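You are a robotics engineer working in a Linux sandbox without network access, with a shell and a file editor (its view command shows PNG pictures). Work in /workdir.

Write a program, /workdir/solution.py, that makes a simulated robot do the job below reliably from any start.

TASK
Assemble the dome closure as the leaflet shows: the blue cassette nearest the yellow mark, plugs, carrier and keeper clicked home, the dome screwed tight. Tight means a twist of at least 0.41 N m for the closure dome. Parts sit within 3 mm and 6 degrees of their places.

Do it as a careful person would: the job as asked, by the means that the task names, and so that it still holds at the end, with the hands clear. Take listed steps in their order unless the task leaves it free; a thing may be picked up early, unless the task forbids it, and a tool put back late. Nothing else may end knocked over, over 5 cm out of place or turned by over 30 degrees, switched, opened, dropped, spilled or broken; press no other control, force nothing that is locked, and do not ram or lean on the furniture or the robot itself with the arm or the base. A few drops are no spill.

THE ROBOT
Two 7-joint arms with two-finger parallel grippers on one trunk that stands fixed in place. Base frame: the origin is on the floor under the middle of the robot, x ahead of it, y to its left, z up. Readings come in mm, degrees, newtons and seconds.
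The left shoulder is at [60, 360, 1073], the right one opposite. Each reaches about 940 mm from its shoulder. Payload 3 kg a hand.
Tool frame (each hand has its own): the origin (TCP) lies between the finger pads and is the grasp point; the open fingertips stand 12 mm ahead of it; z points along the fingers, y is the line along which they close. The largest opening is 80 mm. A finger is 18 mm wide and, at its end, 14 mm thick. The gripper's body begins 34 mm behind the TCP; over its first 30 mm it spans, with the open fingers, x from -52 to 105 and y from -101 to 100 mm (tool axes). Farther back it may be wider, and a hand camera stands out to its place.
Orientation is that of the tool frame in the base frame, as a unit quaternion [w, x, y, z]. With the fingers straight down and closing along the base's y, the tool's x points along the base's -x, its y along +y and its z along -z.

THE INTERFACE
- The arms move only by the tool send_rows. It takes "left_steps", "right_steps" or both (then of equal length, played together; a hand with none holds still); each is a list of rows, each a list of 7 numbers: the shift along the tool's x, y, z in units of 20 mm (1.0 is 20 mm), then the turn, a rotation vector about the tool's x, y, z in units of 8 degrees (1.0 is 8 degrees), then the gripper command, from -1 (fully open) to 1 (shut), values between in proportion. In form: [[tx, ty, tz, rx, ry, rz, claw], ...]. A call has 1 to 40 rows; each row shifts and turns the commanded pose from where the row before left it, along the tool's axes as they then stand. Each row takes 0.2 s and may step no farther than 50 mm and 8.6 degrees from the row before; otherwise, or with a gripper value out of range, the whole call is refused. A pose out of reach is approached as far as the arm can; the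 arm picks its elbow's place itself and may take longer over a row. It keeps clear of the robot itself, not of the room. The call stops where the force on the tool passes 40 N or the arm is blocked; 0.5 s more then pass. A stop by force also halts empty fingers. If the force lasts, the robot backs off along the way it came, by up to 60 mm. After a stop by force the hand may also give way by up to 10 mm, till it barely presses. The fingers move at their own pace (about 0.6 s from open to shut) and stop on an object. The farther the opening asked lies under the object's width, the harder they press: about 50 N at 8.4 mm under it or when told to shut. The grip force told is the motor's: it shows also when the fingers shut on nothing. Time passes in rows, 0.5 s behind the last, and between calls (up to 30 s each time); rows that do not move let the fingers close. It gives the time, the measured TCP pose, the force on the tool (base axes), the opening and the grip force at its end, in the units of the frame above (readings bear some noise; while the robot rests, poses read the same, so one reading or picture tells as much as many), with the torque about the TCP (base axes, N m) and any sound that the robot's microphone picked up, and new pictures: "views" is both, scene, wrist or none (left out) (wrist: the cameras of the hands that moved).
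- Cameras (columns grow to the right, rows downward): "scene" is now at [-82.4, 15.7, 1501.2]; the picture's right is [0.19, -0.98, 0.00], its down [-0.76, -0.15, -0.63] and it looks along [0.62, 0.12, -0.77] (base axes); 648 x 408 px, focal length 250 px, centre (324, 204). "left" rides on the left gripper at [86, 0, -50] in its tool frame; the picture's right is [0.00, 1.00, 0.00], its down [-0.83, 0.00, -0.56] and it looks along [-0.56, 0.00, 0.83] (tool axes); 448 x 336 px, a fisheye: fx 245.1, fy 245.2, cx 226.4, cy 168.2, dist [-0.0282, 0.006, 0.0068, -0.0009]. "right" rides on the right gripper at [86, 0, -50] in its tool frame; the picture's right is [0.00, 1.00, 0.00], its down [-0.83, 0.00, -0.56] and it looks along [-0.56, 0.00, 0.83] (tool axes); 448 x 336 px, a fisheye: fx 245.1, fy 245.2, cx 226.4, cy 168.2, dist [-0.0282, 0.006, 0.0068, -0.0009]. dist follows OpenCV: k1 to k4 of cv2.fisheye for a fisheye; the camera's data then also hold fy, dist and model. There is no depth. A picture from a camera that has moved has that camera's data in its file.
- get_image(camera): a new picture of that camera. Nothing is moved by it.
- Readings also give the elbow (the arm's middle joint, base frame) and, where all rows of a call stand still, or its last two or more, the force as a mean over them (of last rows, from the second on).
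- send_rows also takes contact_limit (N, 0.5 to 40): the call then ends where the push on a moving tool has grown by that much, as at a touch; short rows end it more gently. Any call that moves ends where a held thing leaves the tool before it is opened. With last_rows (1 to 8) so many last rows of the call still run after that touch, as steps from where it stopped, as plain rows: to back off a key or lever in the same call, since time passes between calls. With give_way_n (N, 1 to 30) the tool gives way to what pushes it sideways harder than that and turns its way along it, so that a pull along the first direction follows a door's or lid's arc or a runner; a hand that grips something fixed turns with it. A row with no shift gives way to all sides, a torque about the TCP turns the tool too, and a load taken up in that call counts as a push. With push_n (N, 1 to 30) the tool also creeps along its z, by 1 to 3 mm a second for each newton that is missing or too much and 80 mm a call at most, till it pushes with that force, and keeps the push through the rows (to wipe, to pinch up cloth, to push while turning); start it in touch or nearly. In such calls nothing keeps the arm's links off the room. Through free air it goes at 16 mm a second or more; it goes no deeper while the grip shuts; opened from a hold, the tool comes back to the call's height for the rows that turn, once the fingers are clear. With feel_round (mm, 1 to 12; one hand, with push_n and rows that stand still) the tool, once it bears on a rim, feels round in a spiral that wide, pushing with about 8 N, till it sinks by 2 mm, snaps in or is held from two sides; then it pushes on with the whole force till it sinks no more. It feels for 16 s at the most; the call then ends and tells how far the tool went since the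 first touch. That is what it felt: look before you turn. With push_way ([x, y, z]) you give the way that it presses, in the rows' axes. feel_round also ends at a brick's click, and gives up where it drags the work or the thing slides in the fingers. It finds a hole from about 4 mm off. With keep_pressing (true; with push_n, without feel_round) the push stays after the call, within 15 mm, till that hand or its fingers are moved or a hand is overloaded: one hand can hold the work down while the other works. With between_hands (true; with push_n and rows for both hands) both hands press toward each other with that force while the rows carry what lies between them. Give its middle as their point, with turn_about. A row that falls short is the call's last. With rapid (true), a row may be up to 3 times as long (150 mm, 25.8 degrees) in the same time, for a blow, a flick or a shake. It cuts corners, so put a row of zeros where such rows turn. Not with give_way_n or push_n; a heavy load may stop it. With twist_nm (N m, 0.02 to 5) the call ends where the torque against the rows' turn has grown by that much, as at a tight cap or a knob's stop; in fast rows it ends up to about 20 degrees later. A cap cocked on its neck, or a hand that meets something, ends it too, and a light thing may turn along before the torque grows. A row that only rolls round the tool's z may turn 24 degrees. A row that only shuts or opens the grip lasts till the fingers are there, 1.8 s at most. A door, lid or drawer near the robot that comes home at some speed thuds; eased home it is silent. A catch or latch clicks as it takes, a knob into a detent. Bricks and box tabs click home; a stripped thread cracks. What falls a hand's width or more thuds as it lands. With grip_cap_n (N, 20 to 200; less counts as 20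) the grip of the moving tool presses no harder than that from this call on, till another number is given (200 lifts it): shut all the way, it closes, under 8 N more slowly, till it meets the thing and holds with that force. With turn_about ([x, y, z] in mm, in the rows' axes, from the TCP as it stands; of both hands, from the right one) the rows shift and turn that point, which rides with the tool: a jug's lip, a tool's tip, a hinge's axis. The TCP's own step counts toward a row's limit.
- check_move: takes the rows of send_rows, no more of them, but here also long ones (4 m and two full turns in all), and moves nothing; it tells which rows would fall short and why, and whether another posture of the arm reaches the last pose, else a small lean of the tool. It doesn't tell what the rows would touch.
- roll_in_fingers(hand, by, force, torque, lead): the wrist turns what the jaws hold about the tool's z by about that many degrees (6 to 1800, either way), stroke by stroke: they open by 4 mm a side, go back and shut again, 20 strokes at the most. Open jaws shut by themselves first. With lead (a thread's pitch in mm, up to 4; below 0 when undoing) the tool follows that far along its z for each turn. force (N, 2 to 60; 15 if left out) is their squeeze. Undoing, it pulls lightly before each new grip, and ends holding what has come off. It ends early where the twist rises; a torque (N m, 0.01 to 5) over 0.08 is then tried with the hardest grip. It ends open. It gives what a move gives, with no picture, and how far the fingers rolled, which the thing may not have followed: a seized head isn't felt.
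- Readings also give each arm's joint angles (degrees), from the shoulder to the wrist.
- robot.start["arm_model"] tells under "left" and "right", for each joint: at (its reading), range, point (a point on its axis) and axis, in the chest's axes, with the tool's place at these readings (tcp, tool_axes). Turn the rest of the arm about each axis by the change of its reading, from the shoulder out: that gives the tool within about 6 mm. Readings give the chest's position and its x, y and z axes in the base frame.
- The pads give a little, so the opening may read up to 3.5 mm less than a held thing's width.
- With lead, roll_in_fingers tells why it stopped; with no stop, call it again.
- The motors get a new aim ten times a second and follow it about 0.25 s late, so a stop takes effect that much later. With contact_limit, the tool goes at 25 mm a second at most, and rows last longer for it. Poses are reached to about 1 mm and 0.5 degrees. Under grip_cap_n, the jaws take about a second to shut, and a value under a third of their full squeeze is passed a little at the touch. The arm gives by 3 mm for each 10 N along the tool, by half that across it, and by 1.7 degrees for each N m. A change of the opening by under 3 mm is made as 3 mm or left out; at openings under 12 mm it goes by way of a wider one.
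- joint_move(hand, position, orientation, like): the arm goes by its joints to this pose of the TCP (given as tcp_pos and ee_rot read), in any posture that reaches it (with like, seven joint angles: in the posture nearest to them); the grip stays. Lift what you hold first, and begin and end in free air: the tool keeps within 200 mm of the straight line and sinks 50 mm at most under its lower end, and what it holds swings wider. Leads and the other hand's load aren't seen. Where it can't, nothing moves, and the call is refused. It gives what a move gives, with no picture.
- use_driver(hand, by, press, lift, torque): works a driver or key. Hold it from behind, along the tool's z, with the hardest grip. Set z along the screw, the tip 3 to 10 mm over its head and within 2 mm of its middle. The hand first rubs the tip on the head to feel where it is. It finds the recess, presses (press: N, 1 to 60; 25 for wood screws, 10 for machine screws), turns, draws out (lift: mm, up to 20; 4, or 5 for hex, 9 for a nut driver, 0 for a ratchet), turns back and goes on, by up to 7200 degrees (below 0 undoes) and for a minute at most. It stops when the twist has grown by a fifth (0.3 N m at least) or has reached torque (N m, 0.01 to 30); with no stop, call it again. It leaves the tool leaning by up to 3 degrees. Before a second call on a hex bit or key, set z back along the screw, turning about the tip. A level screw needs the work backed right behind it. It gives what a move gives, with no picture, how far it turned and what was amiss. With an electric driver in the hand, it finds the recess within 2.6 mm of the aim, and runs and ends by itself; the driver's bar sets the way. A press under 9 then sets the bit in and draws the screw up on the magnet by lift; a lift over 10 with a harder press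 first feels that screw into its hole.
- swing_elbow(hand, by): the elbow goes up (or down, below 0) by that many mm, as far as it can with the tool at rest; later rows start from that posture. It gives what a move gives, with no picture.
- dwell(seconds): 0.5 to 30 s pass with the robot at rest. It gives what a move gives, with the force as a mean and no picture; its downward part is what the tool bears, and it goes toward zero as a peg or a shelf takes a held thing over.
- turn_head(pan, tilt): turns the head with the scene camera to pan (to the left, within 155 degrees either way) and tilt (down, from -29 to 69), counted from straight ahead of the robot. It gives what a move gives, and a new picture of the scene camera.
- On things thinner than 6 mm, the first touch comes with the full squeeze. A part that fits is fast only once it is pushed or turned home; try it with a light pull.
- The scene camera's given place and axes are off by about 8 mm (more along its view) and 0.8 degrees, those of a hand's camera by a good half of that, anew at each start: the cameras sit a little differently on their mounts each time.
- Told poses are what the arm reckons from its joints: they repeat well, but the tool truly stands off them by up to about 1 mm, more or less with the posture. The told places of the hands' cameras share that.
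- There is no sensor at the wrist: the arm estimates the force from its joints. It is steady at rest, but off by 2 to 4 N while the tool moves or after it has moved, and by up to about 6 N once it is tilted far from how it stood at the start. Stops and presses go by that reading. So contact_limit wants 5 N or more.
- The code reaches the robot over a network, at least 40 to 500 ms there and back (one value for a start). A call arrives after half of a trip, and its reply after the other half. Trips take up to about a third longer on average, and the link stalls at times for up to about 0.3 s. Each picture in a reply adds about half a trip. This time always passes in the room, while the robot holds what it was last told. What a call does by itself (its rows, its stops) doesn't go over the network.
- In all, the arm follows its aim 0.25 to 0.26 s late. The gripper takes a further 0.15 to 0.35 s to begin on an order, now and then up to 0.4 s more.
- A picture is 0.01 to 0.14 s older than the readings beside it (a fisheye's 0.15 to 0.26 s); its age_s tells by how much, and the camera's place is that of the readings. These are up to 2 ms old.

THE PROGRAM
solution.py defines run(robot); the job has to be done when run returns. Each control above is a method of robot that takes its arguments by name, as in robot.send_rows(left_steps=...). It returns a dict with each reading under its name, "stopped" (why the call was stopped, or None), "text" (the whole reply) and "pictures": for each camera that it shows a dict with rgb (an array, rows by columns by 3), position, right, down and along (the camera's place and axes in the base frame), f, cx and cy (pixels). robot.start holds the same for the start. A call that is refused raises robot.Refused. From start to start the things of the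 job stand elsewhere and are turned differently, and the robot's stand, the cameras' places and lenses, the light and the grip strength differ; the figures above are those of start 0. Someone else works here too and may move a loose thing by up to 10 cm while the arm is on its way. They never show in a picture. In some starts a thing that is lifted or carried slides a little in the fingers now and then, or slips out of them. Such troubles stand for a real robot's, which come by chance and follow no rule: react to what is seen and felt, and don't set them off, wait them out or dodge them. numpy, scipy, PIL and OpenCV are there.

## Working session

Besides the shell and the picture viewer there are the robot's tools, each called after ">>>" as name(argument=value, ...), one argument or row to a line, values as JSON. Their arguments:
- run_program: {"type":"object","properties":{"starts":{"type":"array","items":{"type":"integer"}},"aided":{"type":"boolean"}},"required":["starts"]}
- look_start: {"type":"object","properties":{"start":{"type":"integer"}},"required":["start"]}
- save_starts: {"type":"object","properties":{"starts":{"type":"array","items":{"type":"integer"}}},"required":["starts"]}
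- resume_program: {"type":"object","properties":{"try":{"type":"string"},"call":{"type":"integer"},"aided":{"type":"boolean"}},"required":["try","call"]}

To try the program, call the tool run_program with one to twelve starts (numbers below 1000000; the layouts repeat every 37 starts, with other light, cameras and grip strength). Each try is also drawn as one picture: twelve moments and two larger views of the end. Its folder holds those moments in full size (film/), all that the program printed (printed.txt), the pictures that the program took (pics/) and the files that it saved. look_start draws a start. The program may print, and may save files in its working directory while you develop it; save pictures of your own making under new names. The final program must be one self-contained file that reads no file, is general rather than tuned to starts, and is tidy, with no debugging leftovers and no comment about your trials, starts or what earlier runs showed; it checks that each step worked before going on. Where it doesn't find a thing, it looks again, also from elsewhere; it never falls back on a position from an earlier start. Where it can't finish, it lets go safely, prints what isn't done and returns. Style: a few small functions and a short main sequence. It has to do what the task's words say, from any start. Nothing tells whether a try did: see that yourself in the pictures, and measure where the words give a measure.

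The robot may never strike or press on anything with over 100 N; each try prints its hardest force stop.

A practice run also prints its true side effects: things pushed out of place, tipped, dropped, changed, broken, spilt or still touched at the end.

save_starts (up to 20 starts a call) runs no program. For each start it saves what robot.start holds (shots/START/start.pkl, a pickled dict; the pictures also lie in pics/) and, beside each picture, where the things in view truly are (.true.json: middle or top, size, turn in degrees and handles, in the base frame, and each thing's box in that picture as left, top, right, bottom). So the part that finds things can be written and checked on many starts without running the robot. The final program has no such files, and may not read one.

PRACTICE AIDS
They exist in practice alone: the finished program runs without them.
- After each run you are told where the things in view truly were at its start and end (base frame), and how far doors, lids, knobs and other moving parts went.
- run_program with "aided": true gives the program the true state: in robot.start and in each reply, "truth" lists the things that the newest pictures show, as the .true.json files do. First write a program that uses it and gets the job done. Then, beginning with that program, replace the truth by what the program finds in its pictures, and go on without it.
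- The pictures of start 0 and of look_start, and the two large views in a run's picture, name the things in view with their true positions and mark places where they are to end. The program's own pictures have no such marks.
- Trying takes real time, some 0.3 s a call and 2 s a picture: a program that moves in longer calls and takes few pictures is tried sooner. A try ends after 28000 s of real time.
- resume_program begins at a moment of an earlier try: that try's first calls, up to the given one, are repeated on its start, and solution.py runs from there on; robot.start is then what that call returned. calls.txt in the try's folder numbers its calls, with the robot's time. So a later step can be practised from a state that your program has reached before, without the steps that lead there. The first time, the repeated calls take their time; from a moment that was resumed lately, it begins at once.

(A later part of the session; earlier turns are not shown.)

```bash
cd /workdir/dev; ls; wc -l p*.py; cat build.sh; cat p00_head.py p10_geom.py p20_parts.py
```

```text
build.sh
c1.py
c2.py
c3.py
cl.py
e1.py
e2.py
e3.py
e4.py
ed.py
f1.py
f2.py
f3.py
f4.py
f5.py
f6.py
fake.py
h1.py
h2.py
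h3.py
h4.py
kin0.py
lab.py
labcases.pkl
lg.py
lib0.py
load.py
m1.pkl
m1.py
m2.py
m3.pkl
m3.py
m4.py
m5.py
meas.py
mkres.py
mksv.py
o.sh
p00_head.py
p10_geom.py
p20_parts.py
p30_vision.py
p40_arm.py
p50_plan.py
p55_find.py
p57_fallen.py
p60_bench.py
p70_steps.py
p80_screw.py
pv.py
q1.py
q2.py
rp.py
sh2.py
sheet.py
surveys.pkl
sv.py
sv2.py
t1.py
t10.py
t11.py
t12.py
t13.py
t2.py
t3.py
t4.py
t5.py
t6.py
t7.py
t8.py
t9.py
tans.pkl
u1.py
u2.py
u3.py
u4.py
u5.py
u6.py
u7.py
u8.py
u9.py
v1.py
v2.py
v3.py
v4.py
v5.py
v6.py
vis0.py
w1.py
w10.py
w11.py
w12.py
w13.py
w2.py
w3.py
w4.py
w5.py
w6.py
w7.py
w8.py
w9.py
x1.py
x2.py
x3.py
x4.py
x5.py
x6.py
x_chaos.py
x_lab.py
x_lib.py
x_log.py
x_res.py
x_truth.py
y1.py
y2.py
y3.py
y4.py
y5.py
y6.py
y7.py
y8.py
y9.py
y_t.py
   14 p00_head.py
  171 p10_geom.py
   47 p20_parts.py
  176 p30_vision.py
  237 p40_arm.py
  190 p50_plan.py
  113 p55_find.py
   59 p57_fallen.py
  126 p60_bench.py
  290 p70_steps.py
  120 p80_screw.py
   10 pv.py
 1553 total
#!/bin/bash
# build.sh [extra files]  -> solution.py
cd /workdir/dev; cat p[0-9]*.py "$@" > ../solution.py; python -m py_compile ../solution.py && rm -rf ../__pycache__
"""Assembles the dome closure: ring, plugs, carrier, cassettes, keeper, dome."""
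from collections import namedtuple
from contextlib import suppress
from copy import copy
from functools import cached_property, lru_cache, reduce
from itertools import islice, permutations, product
from operator import itemgetter

import cv2
import numpy as np
from scipy.fft import irfft2, rfft2
from scipy.spatial.transform import Rotation


# ---------------------------------------------------------------- geometry
# Lengths are in mm, angles in degrees; a pose is a 4 x 4 matrix.

TABLE = 740.0
UP = np.array([0.0, 0.0, 1.0])
inv = np.linalg.inv


def unit(v):
    v = np.asarray(v, float)
    return v / np.maximum(np.linalg.norm(v, axis=-1, keepdims=True), 1e-9)


def shift(x=0.0, y=0.0, z=0.0):
    pose = np.eye(4)
    pose[:3, 3] = x, y, z
    return pose


def turn(x=0.0, y=0.0, z=0.0):
    pose = np.eye(4)
    pose[:3, :3] = cv2.Rodrigues(np.radians([float(x), float(y), float(z)]))[0]
    return pose


def nudge(six):
    return shift(*six[:3]) @ turn(*six[3:6])


def turn_between(a, b):
    """Rotation vector that takes pose a to pose b, in a's axes."""
    return Rotation.from_matrix(a[:3, :3].T @ b[:3, :3]).as_rotvec(degrees=True)


def apply(pose, points):
    return np.asarray(points, float) @ pose[:3, :3].T + pose[:3, 3]


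def lifted(pose, height):
    return shift(z=height) @ pose


def apart(a, b):
    """How far poses differ, with a degree counted as 2 mm."""
    return np.linalg.norm((a - b)[..., :3, :] * [81, 81, 81, 1], axis=(-2, -1))


def lean(pose):
    """How far a tool's fingers are from pointing straight down."""
    return np.degrees(np.arccos(np.clip(-pose[..., 2, 2], -1, 1)))


def box(x0, x1, y0, y1, z0, z1, solid=True, seen=True):
    low, high = np.array([x0, y0, z0], float), np.array([x1, y1, z1], float)
    return Block(False, (low + high) / 2, np.abs(high - low) / 2, solid, seen)


def cyl(r, z0, z1, x=0.0, y=0.0, solid=True, seen=True):
    return Block(True, np.array([x, y, (z0 + z1) / 2]), np.array([r, r, (z1 - z0) / 2]), solid, seen)


Block = namedtuple("Block", "round mid half solid seen")


class Shape:
    """Boxes and upright cylinders, added or cut away in turn; 'seen' ones give edges to match."""

    def __init__(self, *blocks):
        self.blocks = blocks
        low = np.min([b.mid - b.half for b in blocks], axis=0)
        high = np.max([b.mid + b.half for b in blocks], axis=0)
        self.mid, self.half = (low + high) / 2, (high - low) / 2
        self.cell = max(self.half.max() / 14, 1.2)

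    def distance(self, points):
        result = np.full(points.shape[:-1], 1e6)
        for b in self.blocks:
            d = np.abs(points - b.mid)
            if b.round:
                parts = [np.hypot(d[..., 0], d[..., 1]) - b.half[0], d[..., 2] - b.half[2]]
            else:
                parts = [d[..., i] - b.half[i] for i in range(3)]
            d = np.sqrt(sum(np.maximum(p, 0) ** 2 for p in parts)) + np.minimum(reduce(np.maximum, parts), 0)
            result = np.minimum(result, d) if b.solid else np.maximum(result, -d)
        return result

    def _spread(self, length):
        n = max(int(length / min(0.8 * self.cell, 2.5)), 1)
        return (np.arange(n) + 0.5) / n * 2 - 1

    @cached_property
    def creases(self):
        """Points on the sharp outer edges, and the edges' directions there."""
        points, ways = [], []
        for b in (b for b in self.blocks if b.seen):
            if b.round:
                for end, a in product((-1, 1), np.pi * self._spread(2 * np.pi * b.half[0])):
                    points.append(b.mid + b.half * [np.cos(a), np.sin(a), end])
                    ways.append([-np.sin(a), np.cos(a), 0])
                continue
            for axis, s, t in product(range(3), (-1, 1), (-1, 1)):
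                for u in self._spread(2 * b.half[axis]):
                    points.append(b.mid + b.half * np.roll([u, s, t], axis))
                    ways.append(np.eye(3)[axis])
        points, ways = np.array(points), np.array(ways)
        a = unit(np.cross(ways, UP) + np.abs(ways[:, 2:]) * [1, 0, 0])
        b = np.cross(ways, a)
        filled = sum(self.distance(points + 0.2 * (s * a + t * b)) < 0 for s, t in product((-1, 1), repeat=2))
        return points[filled == 1], ways[filled == 1]

    @cached_property
    def skin(self):
        """Points on the solid blocks' edges and flanks, for finding collisions."""
        points = []
        for b in (b for b in self.blocks if b.solid):
            if b.round:
                angles, heights = np.arange(24) * np.pi / 12, np.linspace(-1, 1, 2 + int(b.half[2] / 10))
                points += [b.mid + b.half * [np.cos(a), np.sin(a), h] for a, h in product(angles, heights)]
            else:
                points += [b.mid + b.half * np.roll([u, s, t], axis) for axis, s, t in product(range(3), (-1, 1), (-1, 1))
                           for u in np.linspace(-1, 1, 3 + int(b.half[axis] / 5))]
        return np.array(points)

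    @cached_property
    def cloud(self):
        """Points that lie densely over the whole surface, for drawing silhouettes."""
        grid = np.stack(np.meshgrid(*(np.linspace(m - h, m + h, 2 + int(3 * h / self.cell))
                                      for m, h in zip(self.mid, self.half - 0.2))), -1).reshape(-1, 3)
        return grid[np.abs(self.distance(grid) / self.cell + 0.4) < 0.4]

    @cached_property
    def facets(self):
        """Some points scattered over the outer surface, and the normals there."""
        points = self.mid + (self.half + 1) * np.random.default_rng(0).uniform(-1, 1, (20000, 3))
        points = points[np.abs(self.distance(points) - 0.5) < 0.5]
        normals = unit(np.transpose([self.distance(points + d) - self.distance(points - d) for d in 0.1 * np.eye(3)]))
        points -= 1.3 * normals
        outer = ((normals * (points - self.mid)).sum(1) > 0) & (self.distance(points) < -0.1)
        return points[outer][:200], normals[outer][:200]

    def gap(self, pose, other, other_pose, enough=40.0):
        """The distance to another shape (below 0 where they overlap), counted up to 'enough'."""
        result, relative = enough, inv(other_pose) @ pose
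        for a, b, a_in_b in ((self, other, relative), (other, self, inv(relative))):
            points = apply(a_in_b, a.skin)
            near = (np.abs(points - b.mid) < b.half + result).all(1)
            result = b.distance(points[near]).min(initial=result)
        return result

    def outline(self, eye):
        """The creases, and the cylinders' flanks as seen from the eye."""
        points, ways = map(list, self.creases)
        for b in (b for b in self.blocks if b.round and b.solid and b.seen):
            d = eye[:2] - b.mid[:2]
            if np.hypot(*d) > 1.05 * b.half[0]:
                for side, u in product((-1, 1), self._spread(2 * b.half[2])):
                    a = np.arctan2(d[1], d[0]) + side * np.arccos(b.half[0] / np.hypot(*d))
                    points.append(b.mid + b.half * [np.cos(a), np.sin(a), u])
                    ways.append(UP)
        return np.array(points), np.array(ways)

    def crossed(self, starts, ways, reach):
        """Whether each ray passes through the shape within its reach."""
        ways = np.where(np.abs(ways) < 1e-9, 1e-9, ways)
        a, b = (self.mid - self.half - starts) / ways, (self.mid + self.half - starts) / ways
        enter = np.maximum(np.minimum(a, b).max(1), 0)
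        leave = np.minimum(np.maximum(a, b).min(1), reach)
        hit = enter < leave
        depth = enter[hit, None] + (leave - enter)[hit, None] * np.linspace(0.02, 1, 40) ** 1.6
        hit[hit] = (self.distance(starts[hit, None] + depth[..., None] * ways[hit, None]) < -0.12).any(1)
        return hit


# ---------------------------------------------------------------- the parts
# Each part's frame has its origin under its middle and stands as the part is assembled.
# The base's lugs lie along its x; its yellow mark is on the -y side.

BASE = Shape(
    cyl(45, 0, 16, seen=False), cyl(53, 16, 23.6, seen=False), cyl(42, 23.6, 42, seen=False),
    box(-57, 57, -11, 11, 4, 23.6, seen=False), box(-93, 93, -11, 11, 4, 23.6),
    cyl(3.9, 4, 23.6, x=82.1, solid=False), cyl(3.9, 4, 23.6, x=-82.1, solid=False),
    cyl(40, 42, 44.3), box(-32.2, 32.2, -18.2, 18.2, 44.3, 52), box(-30.5, 30.5, -16.5, 16.5, 44.3, 52, solid=False),
    *(cyl(r, 44.3, 51.2, y=y, solid=r > 8) for y in (-29, 29) for r in (9.2, 7.2)))
RING = Shape(cyl(49, 0, 8), cyl(42.9, 0, 8, solid=False))
PLUG = Shape(cyl(6, 0, 7.9), cyl(7.95, 7.9, 21.5))
CARRIER = Shape(box(-29, 29, -15, 15, 0, 67.6), box(-21.1, 21.1, -15, 15, 9.5, 67.6, solid=False))
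CASSETTE = Shape(box(-24.5, 24.5, -3, 3, 0, 79.8))
KEEPER = Shape(box(-27.9, 27.9, -15.4, 15.4, 0, 13.7), box(-25.4, 25.4, -12.9, 12.9, 0, 10, solid=False))
DOME = Shape(cyl(47, 0, 116), cyl(43.7, 0, 112, solid=False), cyl(47, 116, 118, seen=False),
             cyl(41, 118, 125, seen=False), cyl(31, 125, 130, seen=False), cyl(21.9, 130, 144))
STAND = Shape(box(-36, 36, -64, 64, 0, 8), *(box(-28.2, 28.2, y - 6.5, y + 6.5, 8, 26) for y in (-42, 0, 42)))
LEAFLET = Shape(box(-210.3, 210.3, 0, 2, 3.5, 306.5), box(-210, 210, 2, 80, 40, 290, seen=False),
                *(box(-201, 201, 0, 0.5, z, z + 87, solid=False) for z in (11.5, 99.5, 187.5)))

# The edges of one finger that its hand's camera sees, from the face of its pad.
FINGER_EDGES = np.array([
    [8.59, 1.01, 9.23, 8.69, 8.01, 9.28], [8.79, 9.48, -4.5, 8.55, 9.47, 8.49],
    [-8.93, 1.0, -5.83, -9.05, 6.99, -5.91], [7.0, 8.13, -6.32, -7.0, 8.12, -6.31],
    [8.84, 9.2, -8.18, 9.8, 15.78, -19.65], [8.74, 14.31, 8.0, 8.73, 14.47, -3.99],
    [9.22, 16.03, -7.35, 9.74, 24.23, -20.49], [-9.46, 9.18, -8.14, -10.39, 14.56, -17.22]]).reshape(-1, 2, 3)
CAMERA_MOUNT = shift(86, 0, -50.6) @ turn(y=-34.2) @ turn(z=90)


class Fingers(Shape):
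    """A hand's fingers and body, in its tool frame."""

    def __init__(self, opening):
        self.pad = opening / 2
        steps = ((0, 15.5, -7, 12.2), (7, 22, -16, -7), (11, 27, -36, -16))
        super().__init__(box(-22, 22, -103, 103, -110, -33),
                         *(box(-10, 10, s * (self.pad + a - 0.5), s * (self.pad + b), z0, z1)
                           for s in (-1, 1) for a, b, z0, z1 in steps))

    def outline(self, eye):
        ends = FINGER_EDGES + [0, self.pad, 0]
        a, b = np.concatenate([ends, ends * [1, -1, 1]]).transpose(1, 0, 2)
        t = np.linspace(0, 1, 10)[:, None, None]
        return (a + t * (b - a)).reshape(-1, 3), np.tile(unit(b - a), (10, 1))
```

```bash
cd /workdir/dev; cat p30_vision.py
```

```text
# ---------------------------------------------------------------- measuring poses in pictures

CREASE = 0.3
Fit = namedtuple("Fit", "pose quality count")


def sample(image, pixels, how=cv2.INTER_CUBIC):
    p = np.atleast_2d(*np.clip(np.moveaxis(pixels, -1, 0), -1e4, 1e4).astype(np.float32))
    return cv2.remap(image, *p, how, borderMode=cv2.BORDER_REPLICATE)


def tints(rgb):
    """Each pixel's lightness, redness and blueness against the table's, which is the warmest common colour."""
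    values = np.log(rgb + 4) @ np.float32([[1 / 12, 1, 0], [1 / 12, -1, -1], [1 / 12, 0, 1]])
    bright, reds, blues = values[values[..., 0] > 0.9], np.arange(-0.1, 0.24, 0.01), np.arange(-0.33, 0.02, 0.01)
    counts = cv2.GaussianBlur(np.histogram2d(*bright.T[1:], [reds, blues])[0], (0, 0), 1.5)
    blue, red = cv2.minMaxLoc(counts * np.exp(5 * reds[1:, None] - 10 * blues[1:]))[3]
    table = bright[np.linalg.norm(bright[:, 1:] - [reds[red], blues[blue]], axis=1) < 0.04]
    return np.maximum(values - np.median(table if len(table) else values[0], 0), np.float32([-0.3, -9, -9]))


class View:
    """A hand camera's picture with its pose, and the shapes (with their poses) that may hide things in it."""

    def __init__(self, picture, pose, blockers=()):
        self.lens, self.pose, self.eye, self.blockers = picture, pose, pose[:3, 3], list(blockers)
        self.rgb = cv2.GaussianBlur(picture["rgb"].astype(np.float32), (0, 0), 0.7)
        self.tints, self.twins = tints(self.rgb), []

    def toward(self, thing, *blockers):
        """This view, with all the other things as blockers too."""
        view = copy(self)
        view.blockers = [*self.blockers, *blockers, *((t.shape, t.pose) for t in thing.others)]
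        return view

    def only_for(self, thing):
        """Likewise, and other things of about its colour also blank out what lies before them."""
        view = self.toward(thing)
        view.twins = [t.shape for t in thing.others if np.linalg.norm(np.subtract(t.colour, thing.colour)) < 0.3]
        return view

    def project(self, points):
        lens, c = self.lens, (points - self.eye) @ self.pose[:3, :3]
        r = np.hypot(c[..., 0], c[..., 1])
        angle = np.arctan2(r, c[..., 2])
        scale = angle * np.polyval([*lens["dist"][::-1], 1], np.minimum(angle, 1.5) ** 2) / np.maximum(r, 1e-9)
        return c[..., :2] * scale[..., None] * [lens["f"], lens["fy"]] + [lens["cx"], lens["cy"]]

    def shows(self, pixels):
        middle = np.array(self.rgb.shape[1::-1]) / 2
        return (np.abs(pixels - middle) < middle - 4).all(-1) & (np.linalg.norm(pixels - middle, axis=-1) < 240)

    def likeness(self, points, *colours):
        """How much the picture has one of these colours where the points lie, from 0 to 1."""
        seen, best = sample(self.tints, self.project(points)), 0
        for colour in colours:
            scale = np.minimum(np.linalg.norm(seen, axis=-1), 0.6 * np.linalg.norm(colour)) if any(colour) else 0.15
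            best = np.maximum(best, 1 / (1 + (np.linalg.norm(seen - colour, axis=-1) / (scale + 1e-6)) ** 4))
        return best

    def hidden(self, points, blockers):
        ways, reach = unit(self.eye - points), np.linalg.norm(self.eye - points, axis=1)
        result = np.zeros(len(points), bool)
        for shape, pose in blockers:
            result |= shape.crossed(apply(inv(pose), points), ways @ pose[:3, :3], reach)
        return result

    @cached_property
    def depths(self):
        """Roughly how far each pixel sees before one of the known things is in the way."""
        result = np.full(self.rgb.shape[:2], 1e4, np.float32)
        for shape, pose in self.blockers:
            points = apply(pose, shape.cloud)
            pixels, far = self.project(points), np.linalg.norm(points - self.eye, axis=1)
            keep = self.shows(pixels)
            if keep.any():
                own = np.full_like(result, 1e4)
                np.minimum.at(own, tuple(pixels[keep].astype(int).T[::-1]), np.float32(far[keep]) * (shape not in self.twins))
                dot = int(shape.cell * self.lens["f"] / np.median(far[keep]) * 0.45) * 2 + 3
                result = np.minimum(result, cv2.erode(own, np.ones((dot, dot))))
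        return result

    def sees(self, points):
        pixels = self.project(points)
        return self.shows(pixels) & (sample(self.depths, pixels, cv2.INTER_NEAREST) > np.linalg.norm(points - self.eye, axis=-1))

    def edges(self, shape, pose):
        """The shape's visible edge points (in its frame), their pixels, the edges' normals there, and their weights.

        An edge counts for less where it is foreshortened, and where it is only a crease within the outline.
        """
        eye = apply(inv(pose), self.eye)
        points, ways = shape.outline(eye)
        pixels, rays = self.project(apply(pose, points)), unit(points - eye)
        along = self.project(apply(pose, points + 0.1 * ways)) - pixels
        keep, weights = self.shows(pixels), np.ones(len(points))
        if not isinstance(shape, Fingers):
            keep[keep] = ~self.hidden(apply(pose, points[keep]), [(shape, pose), *self.blockers])
            weights = np.linalg.norm(np.cross(ways, rays), axis=1) * np.where(shape.distance(points + rays) < 0, CREASE, 1)
        return points[keep], pixels[keep], unit(along[keep])[:, ::-1] * [-1, 1], weights[keep]

    def contrast(self, pixels, normals, span):
        """Colour change per pixel along each normal, at half-pixel offsets within the span."""
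        offsets = np.arange(-2 * span - 1, 2 * span + 2) / 2
        line = pixels[:, None] + offsets[:, None] * normals[:, None]
        side = normals[:, None, ::-1] * [1, -1]
        profile = sum(sample(self.rgb, line + k * side) for k in (-1, 0, 1)) / 3
        return offsets[1:-1], np.linalg.norm(profile[:, 2:] - profile[:, :-2], axis=2)


def nearest_edges(offsets, contrast, reach):
    """For each profile, the offset of the likeliest edge and a weight for its strength."""
    before, at, after = contrast[:, :-2], contrast[:, 1:-1], contrast[:, 2:]
    score = at / (at + 15) * ((at > before) & (at >= after)) * np.exp(-0.5 * (offsets[1:-1] / reach) ** 2)
    pick = np.arange(len(score)), score.argmax(1)
    a, b, c = before[pick], at[pick], after[pick]
    fine = np.clip(0.25 * (a - c) / np.minimum(a - 2 * b + c, -1e-6), -0.25, 0.25)
    return offsets[1:-1][pick[1]] + fine, b ** 2 / (b ** 2 + 10 ** 2) * (score[pick] > 0)


def linearise(sights, place, x, span):
    """Contrast profiles across the model's edges, how each edge moves with the six freedoms, and its share."""
    profiles, slopes, shares = [], [], []
    for view, shape, offset in sights:
        points, pixels, normals, weights = view.edges(shape, place(x) @ offset)
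        if len(points):
            offsets, contrast = view.contrast(pixels, normals, span)
            moved = [view.project(apply(place(x + 0.01 * d) @ offset, points)) for d in np.eye(6)]
            profiles.append(contrast)
            slopes.append(((np.array(moved) - pixels) * normals).sum(-1).T / 0.01)
            shares += list(weights)
    return (offsets, np.vstack(profiles), np.vstack(slopes), np.divide(shares, sum(shares))) if profiles else None


def best_guess(offsets, contrast, slopes, shares, slack):
    """Of many random displacements, the one that lays the most model edges on picture edges."""
    peaks = cv2.dilate(contrast, np.ones((1, 5))) <= contrast
    score = cv2.GaussianBlur((peaks * contrast / (contrast + 15)).astype(np.float32), (11, 1), 2.2) * 5.5
    rng, best = np.random.default_rng(0), np.zeros(6)
    for spread in (1.0, 0.25):
        tries = best + rng.normal(size=(2500, 6)) * slack * spread * np.linspace(0, 1.3, 2500)[:, None] ** 0.5
        column = np.clip(np.rint((tries @ slopes.T - offsets[0]) * 2).astype(int), 0, len(offsets) - 1)
        total = score[np.arange(len(score)), column] @ shares - 0.004 * ((tries / slack) ** 2).sum(1)
        best = tries[total.argmax()]
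    return best


def refine(sights, pose, frame, slack, search=16, worth=25):
    """Fits a pose to the edges in the sights (view, shape, offset); slack is its doubt along and about frame's axes.

    Neighbouring edge points err alike, so together they count for no more than 'worth' separate ones.
    """
    slack, rest, x = np.array(slack, float), inv(frame) @ pose, np.zeros(6)

    def place(x):
        return frame @ nudge(x) @ rest

    model = linearise(sights, place, x, search) if search else None
    if model:
        x = best_guess(*model, slack)
    for reach in (2.0, 1.3, 0.9, 0.9):
        model = linearise(sights, place, x, 5)
        if not model:
            return Fit(pose, 0.0, 0)
        found, strength = nearest_edges(*model[:2], reach)
        slopes, shares, step = *model[2:], np.zeros(6)
        for _ in range(5):
            doubt = (1 + ((slopes @ step - found) / (0.6 * reach)) ** 2) ** 2
            weight = 1.2 * min(worth, len(found)) * shares * strength / doubt
            normal = slopes.T @ (slopes * weight[:, None]) + np.diag(slack ** -2)
            step = np.linalg.solve(normal, slopes.T @ (weight * found) - x / slack ** 2)
        x = x + step
    agree = np.abs(slopes @ step - found) < 0.8
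    return Fit(place(x), float(shares @ (strength * agree)), len(found))
```

```bash
cd /workdir/dev; cat p40_arm.py p50_plan.py
```

```text
# ---------------------------------------------------------------- the arms

DOWN = turn(y=180)
HAND = Shape(box(-21, 21, -103, 103, -112, -34), box(-52, -21, -18, 18, -86, -46), cyl(48, -290, -112),
             box(21, 106, -22, 22, -90, -47), box(106, 119, -22, 22, -90, -62))


class Trouble(Exception):
    """A step did not go as it should."""


class Moved(Trouble):
    """A thing is no longer where it was seen."""


class Chain:
    """An arm's kinematics, for many postures at once."""

    def __init__(self, model, chest, outward):
        self.rest = np.radians(model["at"])
        self.low, self.high = np.radians(model["range"]).T
        self.low[3] = max(self.low[3], np.radians(20))  # the elbow is stretched out before its stop
        self.points, self.axes = np.add(model["point"], chest), unit(model["axis"])
        self.points[5] -= 90 * outward * self.axes[5]  # in the wrist's housing, which stands out on the inner side
        self.tool = shift(*np.add(model["tcp"], chest))
        self.tool[:3, :3] = Rotation.from_matrix(np.transpose(model["tool_axes"])).as_matrix()

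    def forward(self, angles):
        """Tool poses, and a point on and the direction of each joint's axis."""
        pose, points, axes = np.tile(np.eye(4), (len(angles), 1, 1)), [], []
        for point, axis, angle in zip(self.points, self.axes, (angles - self.rest).T[..., None, None]):
            points.append(pose[:, :3, :3] @ point + pose[:, :3, 3])
            axes.append(pose[:, :3, :3] @ axis)
            k = np.cross(np.eye(3), axis)
            pose[:, :3, :3] = pose[:, :3, :3] @ (np.eye(3) + np.sin(angle) * k + (1 - np.cos(angle)) * k @ k)
            pose[:, :3, 3] = points[-1] - pose[:, :3, :3] @ point
        return pose @ self.tool, np.stack(points, 1), np.stack(axes, 1)

    def strain(self, angles):
        """A cost that grows near the joints' limits and as the elbow swings out, and its slope."""
        half = (self.high - self.low) / 2
        u, swing = (angles - self.low) / half - 1, angles * [0, 0, 1, 0, 0, 0, 0]
        return (2 * u ** 8 + 0.1 * u ** 2 + 0.3 * swing ** 2).sum(1), (16 * u ** 7 + 0.2 * u) / half + 0.6 * swing

    def solve(self, goals, angles):
        """Joint angles for the goals, found from the given ones, and their strain (inf if out of reach)."""
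        for ease in [0.12] * 30 + [0] * 6:
            pose, points, axes = self.forward(angles)
            twist = Rotation.from_matrix(goals[:, :3, :3] @ pose[:, :3, :3].transpose(0, 2, 1)).as_rotvec()
            error = np.hstack([(goals - pose)[:, :3, 3] / 300, twist])
            moves = np.concatenate([np.cross(axes, pose[:, None, :3, 3] - points) / 300, axes], 2)
            step = -ease * self.strain(angles)[1].clip(-1, 1)
            rest = error - (step[:, None] @ moves)[:, 0]
            step += (moves @ np.linalg.solve(moves.transpose(0, 2, 1) @ moves + 0.002 * np.eye(6), rest[..., None]))[..., 0]
            step /= np.maximum(1, np.abs(step).max(1, keepdims=True) / 0.5)
            angles = np.clip(angles + step, self.low + 0.12, self.high - 0.12)
        return angles, np.where(np.linalg.norm(error, axis=1) < 0.003, self.strain(angles)[0], np.inf)

    def postures(self, goals):
        """The least strained joint angles for each goal, and that strain."""
        seeds = self.rest * [1, 1, 0, 1, 0, 1, 0] + np.radians([[0] * 6 + [roll] for roll in (-150, -45, 60)])
        angles, strain = self.solve(np.repeat(goals, 3, axis=0), np.tile(seeds, (len(goals), 1)))
        best = np.arange(len(goals)) * 3 + strain.reshape(-1, 3).argmin(1)
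        return angles[best], strain[best]


@lru_cache(maxsize=None)
def fingers(opening):
    return Fingers(opening)


def clearance(things, tool, opening, joints=None, load=None):
    """The least distance of a hand, its forearm (given the joints' points) and its load from the things."""
    bodies = [(HAND, tool), (fingers(round(opening)), tool)] + ([(load.shape, tool @ load.in_hand)] if load else [])
    least = min(apply(tool, HAND.skin)[:, 2].min() - TABLE, 40)
    for thing in (t for t in things if t.pose is not None and t is not load):
        for shape, pose in bodies:
            least = shape.gap(pose, thing.shape, thing.pose, least) if least > 0 else least
        for end, radius in () if joints is None else ((joints[4], 85), (joints[5], 65)):
            forearm = apply(inv(thing.pose), np.linspace(joints[3], end, 8))
            least = min(least, thing.shape.distance(forearm).min() - radius, end[2] - TABLE - radius)
    return least


class Arm:
    """One arm: its readings, its camera and its moves among the things."""

    def __init__(self, robot, side, things):
        self.robot, self.side, self.things, self.reply = robot, side, things, robot.start
        self.outward = 1 if side == "left" else -1
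        self.chain = Chain(robot.start["arm_model"][side], robot.start["chest position"], self.outward)
        self.mount, self.opening, self.load, self.clicked, self.tried = CAMERA_MOUNT, 80.0, None, False, []
        self.home = shift(300, 660 * self.outward, 1130) @ DOWN

    def read(self, name):
        return np.array(self.reply[f"{self.side}_{name}"], float)

    @property
    def pose(self):
        pose = shift(*self.read("tcp_pos"))
        pose[:3, :3] = Rotation.from_quat(np.roll(self.read("ee_rot"), -1)).as_matrix()
        return pose

    @property
    def width(self):
        return float(self.read("width"))

    @property
    def angles(self):
        return np.radians(self.read("joint angles"))

    def order(self, control, **arguments):
        """Calls one of the robot's controls; returns why it was stopped, if so."""
        try:
            self.reply = control(**arguments)
        except self.robot.Refused as refusal:
            raise Trouble(str(refusal))
        self.clicked |= any(word in str(self.reply.get("heard")) for word in ("snap", "click"))
        if self.load:
            self.load.pose = self.pose @ self.load.in_hand
        return self.reply["stopped"]

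    def send(self, steps, **options):
        """Plays steps (mm and degrees, in the tool's axes); returns why they were stopped, if so."""
        claw = float(np.clip(1 - self.opening / 40, -1, 1))
        rows = [[*map(float, np.divide(step, [20, 20, 20, 8, 8, 8])), claw] for step in steps]
        return self.order(self.robot.send_rows, **{f"{self.side}_steps": rows}, **options)

    def grip(self, opening, **options):
        self.opening = min(opening, 80.0)
        self.send([np.zeros(6)], **options)
        return self.width

    def glide(self, *goals, pace=25.0, **options):
        """Moves the tool in straight lines through the goals, by 'pace' mm a row; returns why it stopped, if so."""
        steps = []
        for start, goal in zip((self.pose, *goals), goals):
            way, twist = (inv(start) @ goal)[:3, 3], turn_between(start, goal)
            n = int(max(np.linalg.norm(way) / pace, np.linalg.norm(twist) / 8.4)) + 1
            steps += [np.r_[apply(turn(*-twist * i / n), way), twist] / n for i in range(n)]
        for first in range(0, len(steps), 40):
            if self.send(steps[first:first + 40], **options):
                break
        return self.reply["stopped"]

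    def move(self, *goals, **options):
        """Glides through the goals and makes sure of arriving; a hand that was pressing gets there at the second go."""
        stopped = self.glide(*goals, **options)
        if not stopped and apart(self.pose, goals[-1]) > 3:
            stopped = self.glide(goals[-1], **options)
        if stopped or apart(self.pose, goals[-1]) > 8:
            raise Trouble(stopped or f"the {self.side} arm falls short")

    def push(self, force):
        """Presses straight down with this force for a moment."""
        self.send([np.zeros(6)] * 7, push_n=force, push_way=(-self.pose[2, :3]).tolist())
        say(self, f'push{force}')

    def look(self):
        self.send([np.zeros(6)], views="wrist")
        return View(self.reply["pictures"][self.side], self.pose @ self.mount, [(fingers(round(self.width)), self.pose)])

    def headroom(self, tool, joints):
        """How far a pose on the way must be raised to pass everything."""
        for rise in range(0, 330, 15):
            pose = lifted(tool, rise)
            lowest = apply(pose @ self.load.in_hand, self.load.shape.skin)[:, 2].min() if self.load else np.inf
            if min(lowest, pose[2, 3] - 25) > TABLE + 12 and \
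                    clearance(self.things, pose, self.width, joints + rise * UP, self.load) > 18:
                return rise
        raise Trouble("no free way")

    def route(self, goal, angles, straight):
        """Stops on the way to the goal, no higher than need be, and their postures."""
        start = self.pose
        legs = 1 + int(max(np.linalg.norm((goal - start)[:3, 3]) / 160, np.abs(angles - self.angles).max() / 0.7))
        postures = np.linspace(self.angles, angles, 5 * legs + 1)
        path, joints, _ = self.chain.forward(postures)
        offsets = straight * (np.linspace(start[:3, 3], goal[:3, 3], len(path)) - path[:, :3, 3])
        path[:, :3, 3] += offsets
        path[0], path[-1] = start, goal
        rises = [self.headroom(*at) for at in zip(path, joints + offsets[:, None])]
        floor = path[::5, 2, 3] + [max(rises[max(k - 4, 0):k + 5]) for k in range(0, len(path), 5)]
        path[::5, 2, 3] = np.minimum(np.maximum.accumulate(floor), np.maximum.accumulate(floor[::-1])[::-1])
        return path[::5], postures[::5]

    def travel(self, goal, angles=None):
        """Goes over the things to the goal, in short legs so that the arm takes the planned postures."""
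        angles = self.chain.postures(goal[None])[0][0] if angles is None else angles
        stops, postures = self.route(goal, angles, straight=True)
        if np.isinf(self.chain.solve(stops, postures)[1]).any():
            note('CURVED', self.side, show(self.pose), show(goal))
            stops, postures = self.route(goal, angles, straight=False)
        self.glide(stops[0])
        for stop, posture in zip(stops[1:], postures[1:]):
            self.swing(stop, posture)
        self.move(goal, pace=15, contact_limit=12)

    def swing(self, goal, angles):
        """Goes to the goal by the joints, in the posture nearest to these angles; if that is refused, by rows."""
        quaternion = np.roll(Rotation.from_matrix(goal[:3, :3]).as_quat(), 1)
        try:
            stopped = self.order(self.robot.joint_move, hand=self.side, position=goal[:3, 3].tolist(),
                                 orientation=quaternion.tolist(), like=np.degrees(angles).tolist())
        except Trouble:
            note('REFUSED', self.side, show(self.pose), show(goal))
            stopped = self.glide(goal, contact_limit=15)
        if stopped:
            raise Trouble(stopped)

    @property
    def parked(self):
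        return apart(self.pose, self.home) < 20

    def park(self):
        if not self.parked:
            self.travel(self.home)

    def calibrate(self):
        """Finds how the camera sits on the hand from the edges of its own fingers, turning from a busy background."""
        for heading in (0, -50, 50, -100, 100):
            if heading:
                self.travel(shift(450, 300 * self.outward, 1080) @ turn(z=heading) @ DOWN)
            sights = []
            for opening in (20, 50, 80):
                self.grip(opening)
                sights.append((View(self.look().lens, CAMERA_MOUNT), Fingers(self.width), np.eye(4)))
            starts = (CAMERA_MOUNT @ shift(*offset) @ inv(CAMERA_MOUNT)
                      for offset in product((-9, -3, 3, 9), (-9, -3, 3, 9), range(-18, 19, 6)))
            fit = max((refine(sights, start, CAMERA_MOUNT, [4, 4, 4, 0.4, 0.4, 0.4], worth=500) for start in starts),
                      key=lambda f: f.quality)
            if fit.quality > 0.66:
                self.mount = inv(fit.pose) @ CAMERA_MOUNT
                return
        raise Trouble(f"the {self.side} camera doesn't show its fingers")


# ---------------------------------------------------------------- ways to hold and move a part

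# A grip's pose is the tool's, in the part's frame. A kind of part may be put down in its 'rests' and may also
# have fallen into its 'falls'; let go in one of its 'tips', it sinks onto a rest. It looks the same in all its 'likes'.
# Counted up from its seat, it enters at 'entry', has room for the fingers at 'drop', and is guided from 'catch'.
# One that clicks home has a 'press': the fingertips on its top.
Grip = namedtuple("Grip", "pose width opening cost")
Kind = namedtuple("Kind", "shape rests falls likes grips entry drop catch press tips",
                  defaults=([], [np.eye(4)], [], 0, 0, 0, None, []))
Way = namedtuple("Way", "cost arm grip tool angles")
Move = namedtuple("Move", "cost pick goal")


def grips(frame, width, opening, pitches, cost=0.0):
    """Grips that close along the frame's y, pitched about it; below 0 the camera is on the lower side."""
    return [Grip(frame @ turn(y=pitch) @ DOWN, width, opening, cost + abs(pitch) / 500) for pitch in pitches]


UPRIGHT, ACROSS, ENDWISE, HALF_TURN = np.eye(4), turn(z=90), turn(x=-90), turn(z=180)
ROUND, TWO_WAY = [turn(z=angle) for angle in range(0, 360, 15)], [UPRIGHT, HALF_TURN]
EITHER_END = TWO_WAY + [shift(z=79.8) @ turn(x=180) @ like for like in TWO_WAY]
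KINDS = {
    "leaflet": Kind(LEAFLET, [turn(x=-29.5)]),
    "stand": Kind(STAND, [UPRIGHT], [], TWO_WAY),
    "base": Kind(BASE, [UPRIGHT], [], TWO_WAY,
                 grips(shift(85, 0, 20), 22, 42, [50, 55]) + grips(shift(-85, 0, 20), 22, 42, [-10, -19, -32])),
    "ring": Kind(RING, [UPRIGHT], [], ROUND,
                 grips(shift(0, 46, 13.7), 6, 26, [0]) + grips(shift(0, 46, 16), 6, 26, [25], 0.5), entry=28, drop=28),
    "plug": Kind(PLUG, [shift(z=7.9) @ turn(y=90)], [UPRIGHT, shift(z=21.1) @ turn(y=180)], ROUND,
                 grips(shift(z=22), 15.8, 32, [-45, 0]) +
                 grips(shift(z=14.5), 15.8, 32, [-65, -90, 90, 115, 135, -132], 0.2) +
                 grips(shift(z=10.5) @ ENDWISE, 21.3, 38, [0], 0.3) +
                 grips(shift(z=10.5) @ ENDWISE @ HALF_TURN, 21.3, 38, [0], 0.3),
                 entry=7, drop=3, catch=4, press=Grip(shift(z=33.7) @ DOWN, 1, 0, 0), tips=[turn(y=112)]),
    "carrier": Kind(CARRIER, [shift(z=15) @ turn(x=90), UPRIGHT], [shift(z=29) @ turn(y=90)], TWO_WAY,
                    grips(shift(z=57) @ ACROSS, 58, 76, [-45, 0]) +
                    grips(shift(z=30) @ ACROSS, 58, 76, [-65, -90, 90, 115, 135]) +
                    grips(shift(0, 6, 4.8) @ ENDWISE, 9.5, 26, [0, 30], 0.3) +
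                    grips(shift(0, 6, 4.8) @ ENDWISE @ HALF_TURN, 9.5, 26, [0, 30], 0.3),
                    entry=8, catch=8.5, press=Grip(shift(z=79.8) @ ACROSS @ DOWN, 38, 38, 0)),
    "cassette": Kind(CASSETTE, [shift(z=3) @ turn(x=90)], [shift(z=8), UPRIGHT, shift(z=24.5) @ turn(y=90)], EITHER_END,
                     grips(shift(0, -6, 74) @ ACROSS, 49, 64, [0]) + grips(shift(0, 6, 74) @ ACROSS, 49, 64, [0]) +
                     grips(shift(0, 12, 80) @ ACROSS, 49, 64, [-45], 0.5) + grips(shift(0, 11, 40) @ ACROSS, 49, 64, [-90]) +
                     grips(shift(-22, 0, 40), 6, 26, [-90], 1.0),
                     entry=58, catch=12, tips=[turn(x=45), turn(x=-45), turn(x=20) @ turn(y=90)]),
    "keeper": Kind(KEEPER, [UPRIGHT], [], TWO_WAY,
                   grips(shift(z=13.7), 31, 48, [0, 20, 40]) + grips(shift(z=13.7) @ ACROSS, 56, 74, [0, 20, 40], 0.1),
                   entry=12, catch=4.5, press=Grip(shift(z=25.9) @ ACROSS @ DOWN, 16, 16, 0)),
    "dome": Kind(DOME, [UPRIGHT, shift(z=47) @ turn(y=90)], [], ROUND,
                 grips(shift(z=143.7), 46, 62, [0]) + grips(shift(z=146.5), 46, 62, [-25, -45, -65]) +
                 grips(shift(-8, 0, 141), 46, 62, [-90], 0.3) + grips(shift(0, 45.3, 1), 3.5, 24, [120, 135, 150], 1.5),
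                 entry=100, catch=9),
}
TAN, BLACK, GREY, WHITE = (0, 0, 0), (-0.27, -0.08, 0.2), (-0.05, -0.09, 0.18), (0.08, -0.07, 0.15)
RED, ORANGE, GREEN, BLUE = (-0.14, 0.7, 0.07), (-0.12, 0.4, -0.18), (-0.16, -0.5, -0.19), (-0.18, -0.4, 0.55)


class Thing:
    """One of the things on the table; its seat is its assembled pose in the base's frame."""

    def __init__(self, things, name, kind, colour, seat=None):
        self.things, self.name, self.kind, self.colour, self.seat = things, name, KINDS[kind], colour, seat
        self.shape, self.pose, self.mounted, self.grip, self.in_hand = self.kind.shape, None, {}, None, None
        things.append(self)

    @property
    def others(self):
        return [t for t in self.things if t not in self.pieces and t.pose is not None]

    @property
    def pieces(self):
        """The thing and all that is mounted on it, with their poses in its frame."""
        return {self: UPRIGHT, **self.mounted}

    @property
    def middle(self):
        return apply(self.pose, self.shape.mid)

    def put(self, pose):
        for piece, offset in self.pieces.items():
            piece.pose = pose @ offset

    def supposing(self, pose, question):
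        """The answer to a question if the thing had this pose."""
        before = self.pose
        self.put(pose)
        answer = question()
        self.put(before)
        return answer


def off_table(tool, opening):
    """The tool pose, raised as far as its fingertips need."""
    corners = list(product((-9, 9), (-opening / 2 - 14, opening / 2 + 14), [12.2]))
    return lifted(tool, max(TABLE + 1.5 - apply(tool, corners)[:, 2].min(), 0))


def workable(arm, tool):
    """Whether the wrist is clear of both shoulders, and the hand's lean and its jaws' slant suit its height."""
    height, (x, y, _) = tool[2, 3] - TABLE, apply(tool, -200 * UP)
    own, other = (np.hypot(x - 60, y - 360 * side) for side in (arm.outward, -arm.outward))
    return own > 190 and other > 260 and \
        lean(tool) < (92 if height > 120 else 68) and abs(tool[2, 1]) < (0.72 if height > 35 else 0.15)


def best_way(arm, thing, grip, tools, opening, rise):
    """Of these tool poses, the one that the arm can come to and leave most easily, and has tried least; None if none."""
    tools = np.array([off_table(t, opening) for t in tools if workable(arm, t)])
    if not len(tools):
        return None
    angles, strain = arm.chain.postures(tools)
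    if np.isfinite(strain).any():
        near = np.concatenate([tools @ shift(z=-50), lifted(tools, rise)])
        strain = np.maximum(strain, arm.chain.solve(near, np.tile(angles, (2, 1)))[1].reshape(2, -1).max(0))
    for tool in arm.tried:
        strain += 0.5 * (apart(tools, tool) < 50) + 0.3 * (np.linalg.norm((tools - tool)[:, :3, 3], axis=1) < 50)
    others, best = [t for t in arm.things if t is not thing], None
    for k in np.argsort(strain)[:np.isfinite(strain).sum()]:
        if best and best.cost < strain[k] + 0.1:
            break
        tool, joints = tools[k], arm.chain.forward(angles[k:k + 1])[1][0]
        room = min(clearance(others, tool, opening, joints), clearance(others, tool, grip.width - 1) + 0.5)
        for pose in (tool @ shift(z=-25), tool @ shift(z=-50), lifted(tool, 40)):
            room = min(room, clearance(others, pose, opening)) if room > 0 else room
        cost = strain[k] + 2 / (1 + max(room, 0)) + abs(tool[2, 1])
        if room > 0 and (not best or cost < best.cost):
            best = Way(cost, arm, grip, tool, angles[k])
    return best


def pickups(arms, thing, pose, skews=(0,)):
    """The ways to take hold of the thing where it has this pose."""
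    found = (best_way(arm, thing, grip, [pose @ like @ grip.pose @ turn(z=skew)
                                         for like, skew in product(thing.kind.likes, skews)], grip.opening, 40)
             for arm in arms for grip in thing.kind.grips)
    return sorted(filter(None, found), key=lambda way: way.cost + way.grip.cost)


def placing(arm, thing, grip, in_hand, goal, hover=30):
    """The best way to set the thing at the goal, in any of its like turns."""
    tools = [goal @ like @ inv(in_hand) for like in thing.kind.likes]
    return best_way(arm, thing, grip, tools, grip.width + 10, thing.kind.entry + 20 if goal[2, 3] > TABLE + 35 else hover)


def cheapest_move(picks, thing, pose, goal):
    best = None
    for pick in picks:
        cost = pick.cost + pick.grip.cost
        if best and best.cost < cost + 0.1:
            break
        place = placing(pick.arm, thing, pick.grip, inv(pick.tool) @ pose, goal)
        if place and (not best or cost + place.cost < best.cost):
            best = Move(cost + place.cost, pick, goal)
    return best


def stages(thing, spots):
    """Poses in which to put the thing down for a new grip: roomy and near ones first."""
    points = np.c_[spots, np.full(len(spots), TABLE + 12)]
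    room = np.min([t.shape.distance(apply(inv(t.pose), points)) for t in thing.others], axis=0)
    merit, places = np.minimum(room - thing.shape.half.max(), 60) - 0.2 * np.linalg.norm(spots - [520, 0], axis=1), []
    for _ in range(6):
        places.append(spots[merit.argmax()])
        merit[np.linalg.norm(spots - places[-1], axis=1) < 70] = -np.inf
    for rests, (x, y) in product((thing.kind.rests, thing.kind.tips), places):
        for rest, yaw in product(rests, (0, 45, -45, 90, -90, 180)):
            centred = shift(*-apply(rest, thing.shape.mid)[:2], -apply(rest, thing.shape.skin)[:, 2].min()) @ rest
            top = np.degrees(np.arctan2(rest[1, 2], rest[0, 2]))
            pose = shift(x, y, TABLE) @ turn(z=180 - top + yaw) @ centred
            if all(thing.shape.gap(pose, t.shape, t.pose, 12) >= 12 for t in thing.others):
                yield pose


def plan(arms, thing, seat, stages):
    """The next move for the thing: to its seat, or else to one of the stages, where it can be taken better."""
    picks = pickups(arms, thing, thing.pose)
    best, makeshift = cheapest_move(picks, thing, thing.pose, seat), None
    picks = picks or [way for way in pickups(arms, thing, thing.pose, skews=(-25, 25))
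                      if fingers(way.grip.opening).gap(way.tool, thing.shape, thing.pose) > 0]
    for tried, stage in enumerate(stages if picks else []):
        if best and best.cost < 3 + tried / 3:
            break
        first = cheapest_move(picks, thing, thing.pose, stage)
        second = first and cheapest_move(pickups(arms, thing, stage), thing, stage, seat)
        makeshift = makeshift or first
        if second and (not best or first.cost + second.cost + 0.5 < best.cost):
            best = first._replace(cost=first.cost + second.cost + 0.5)
    return best or makeshift
```

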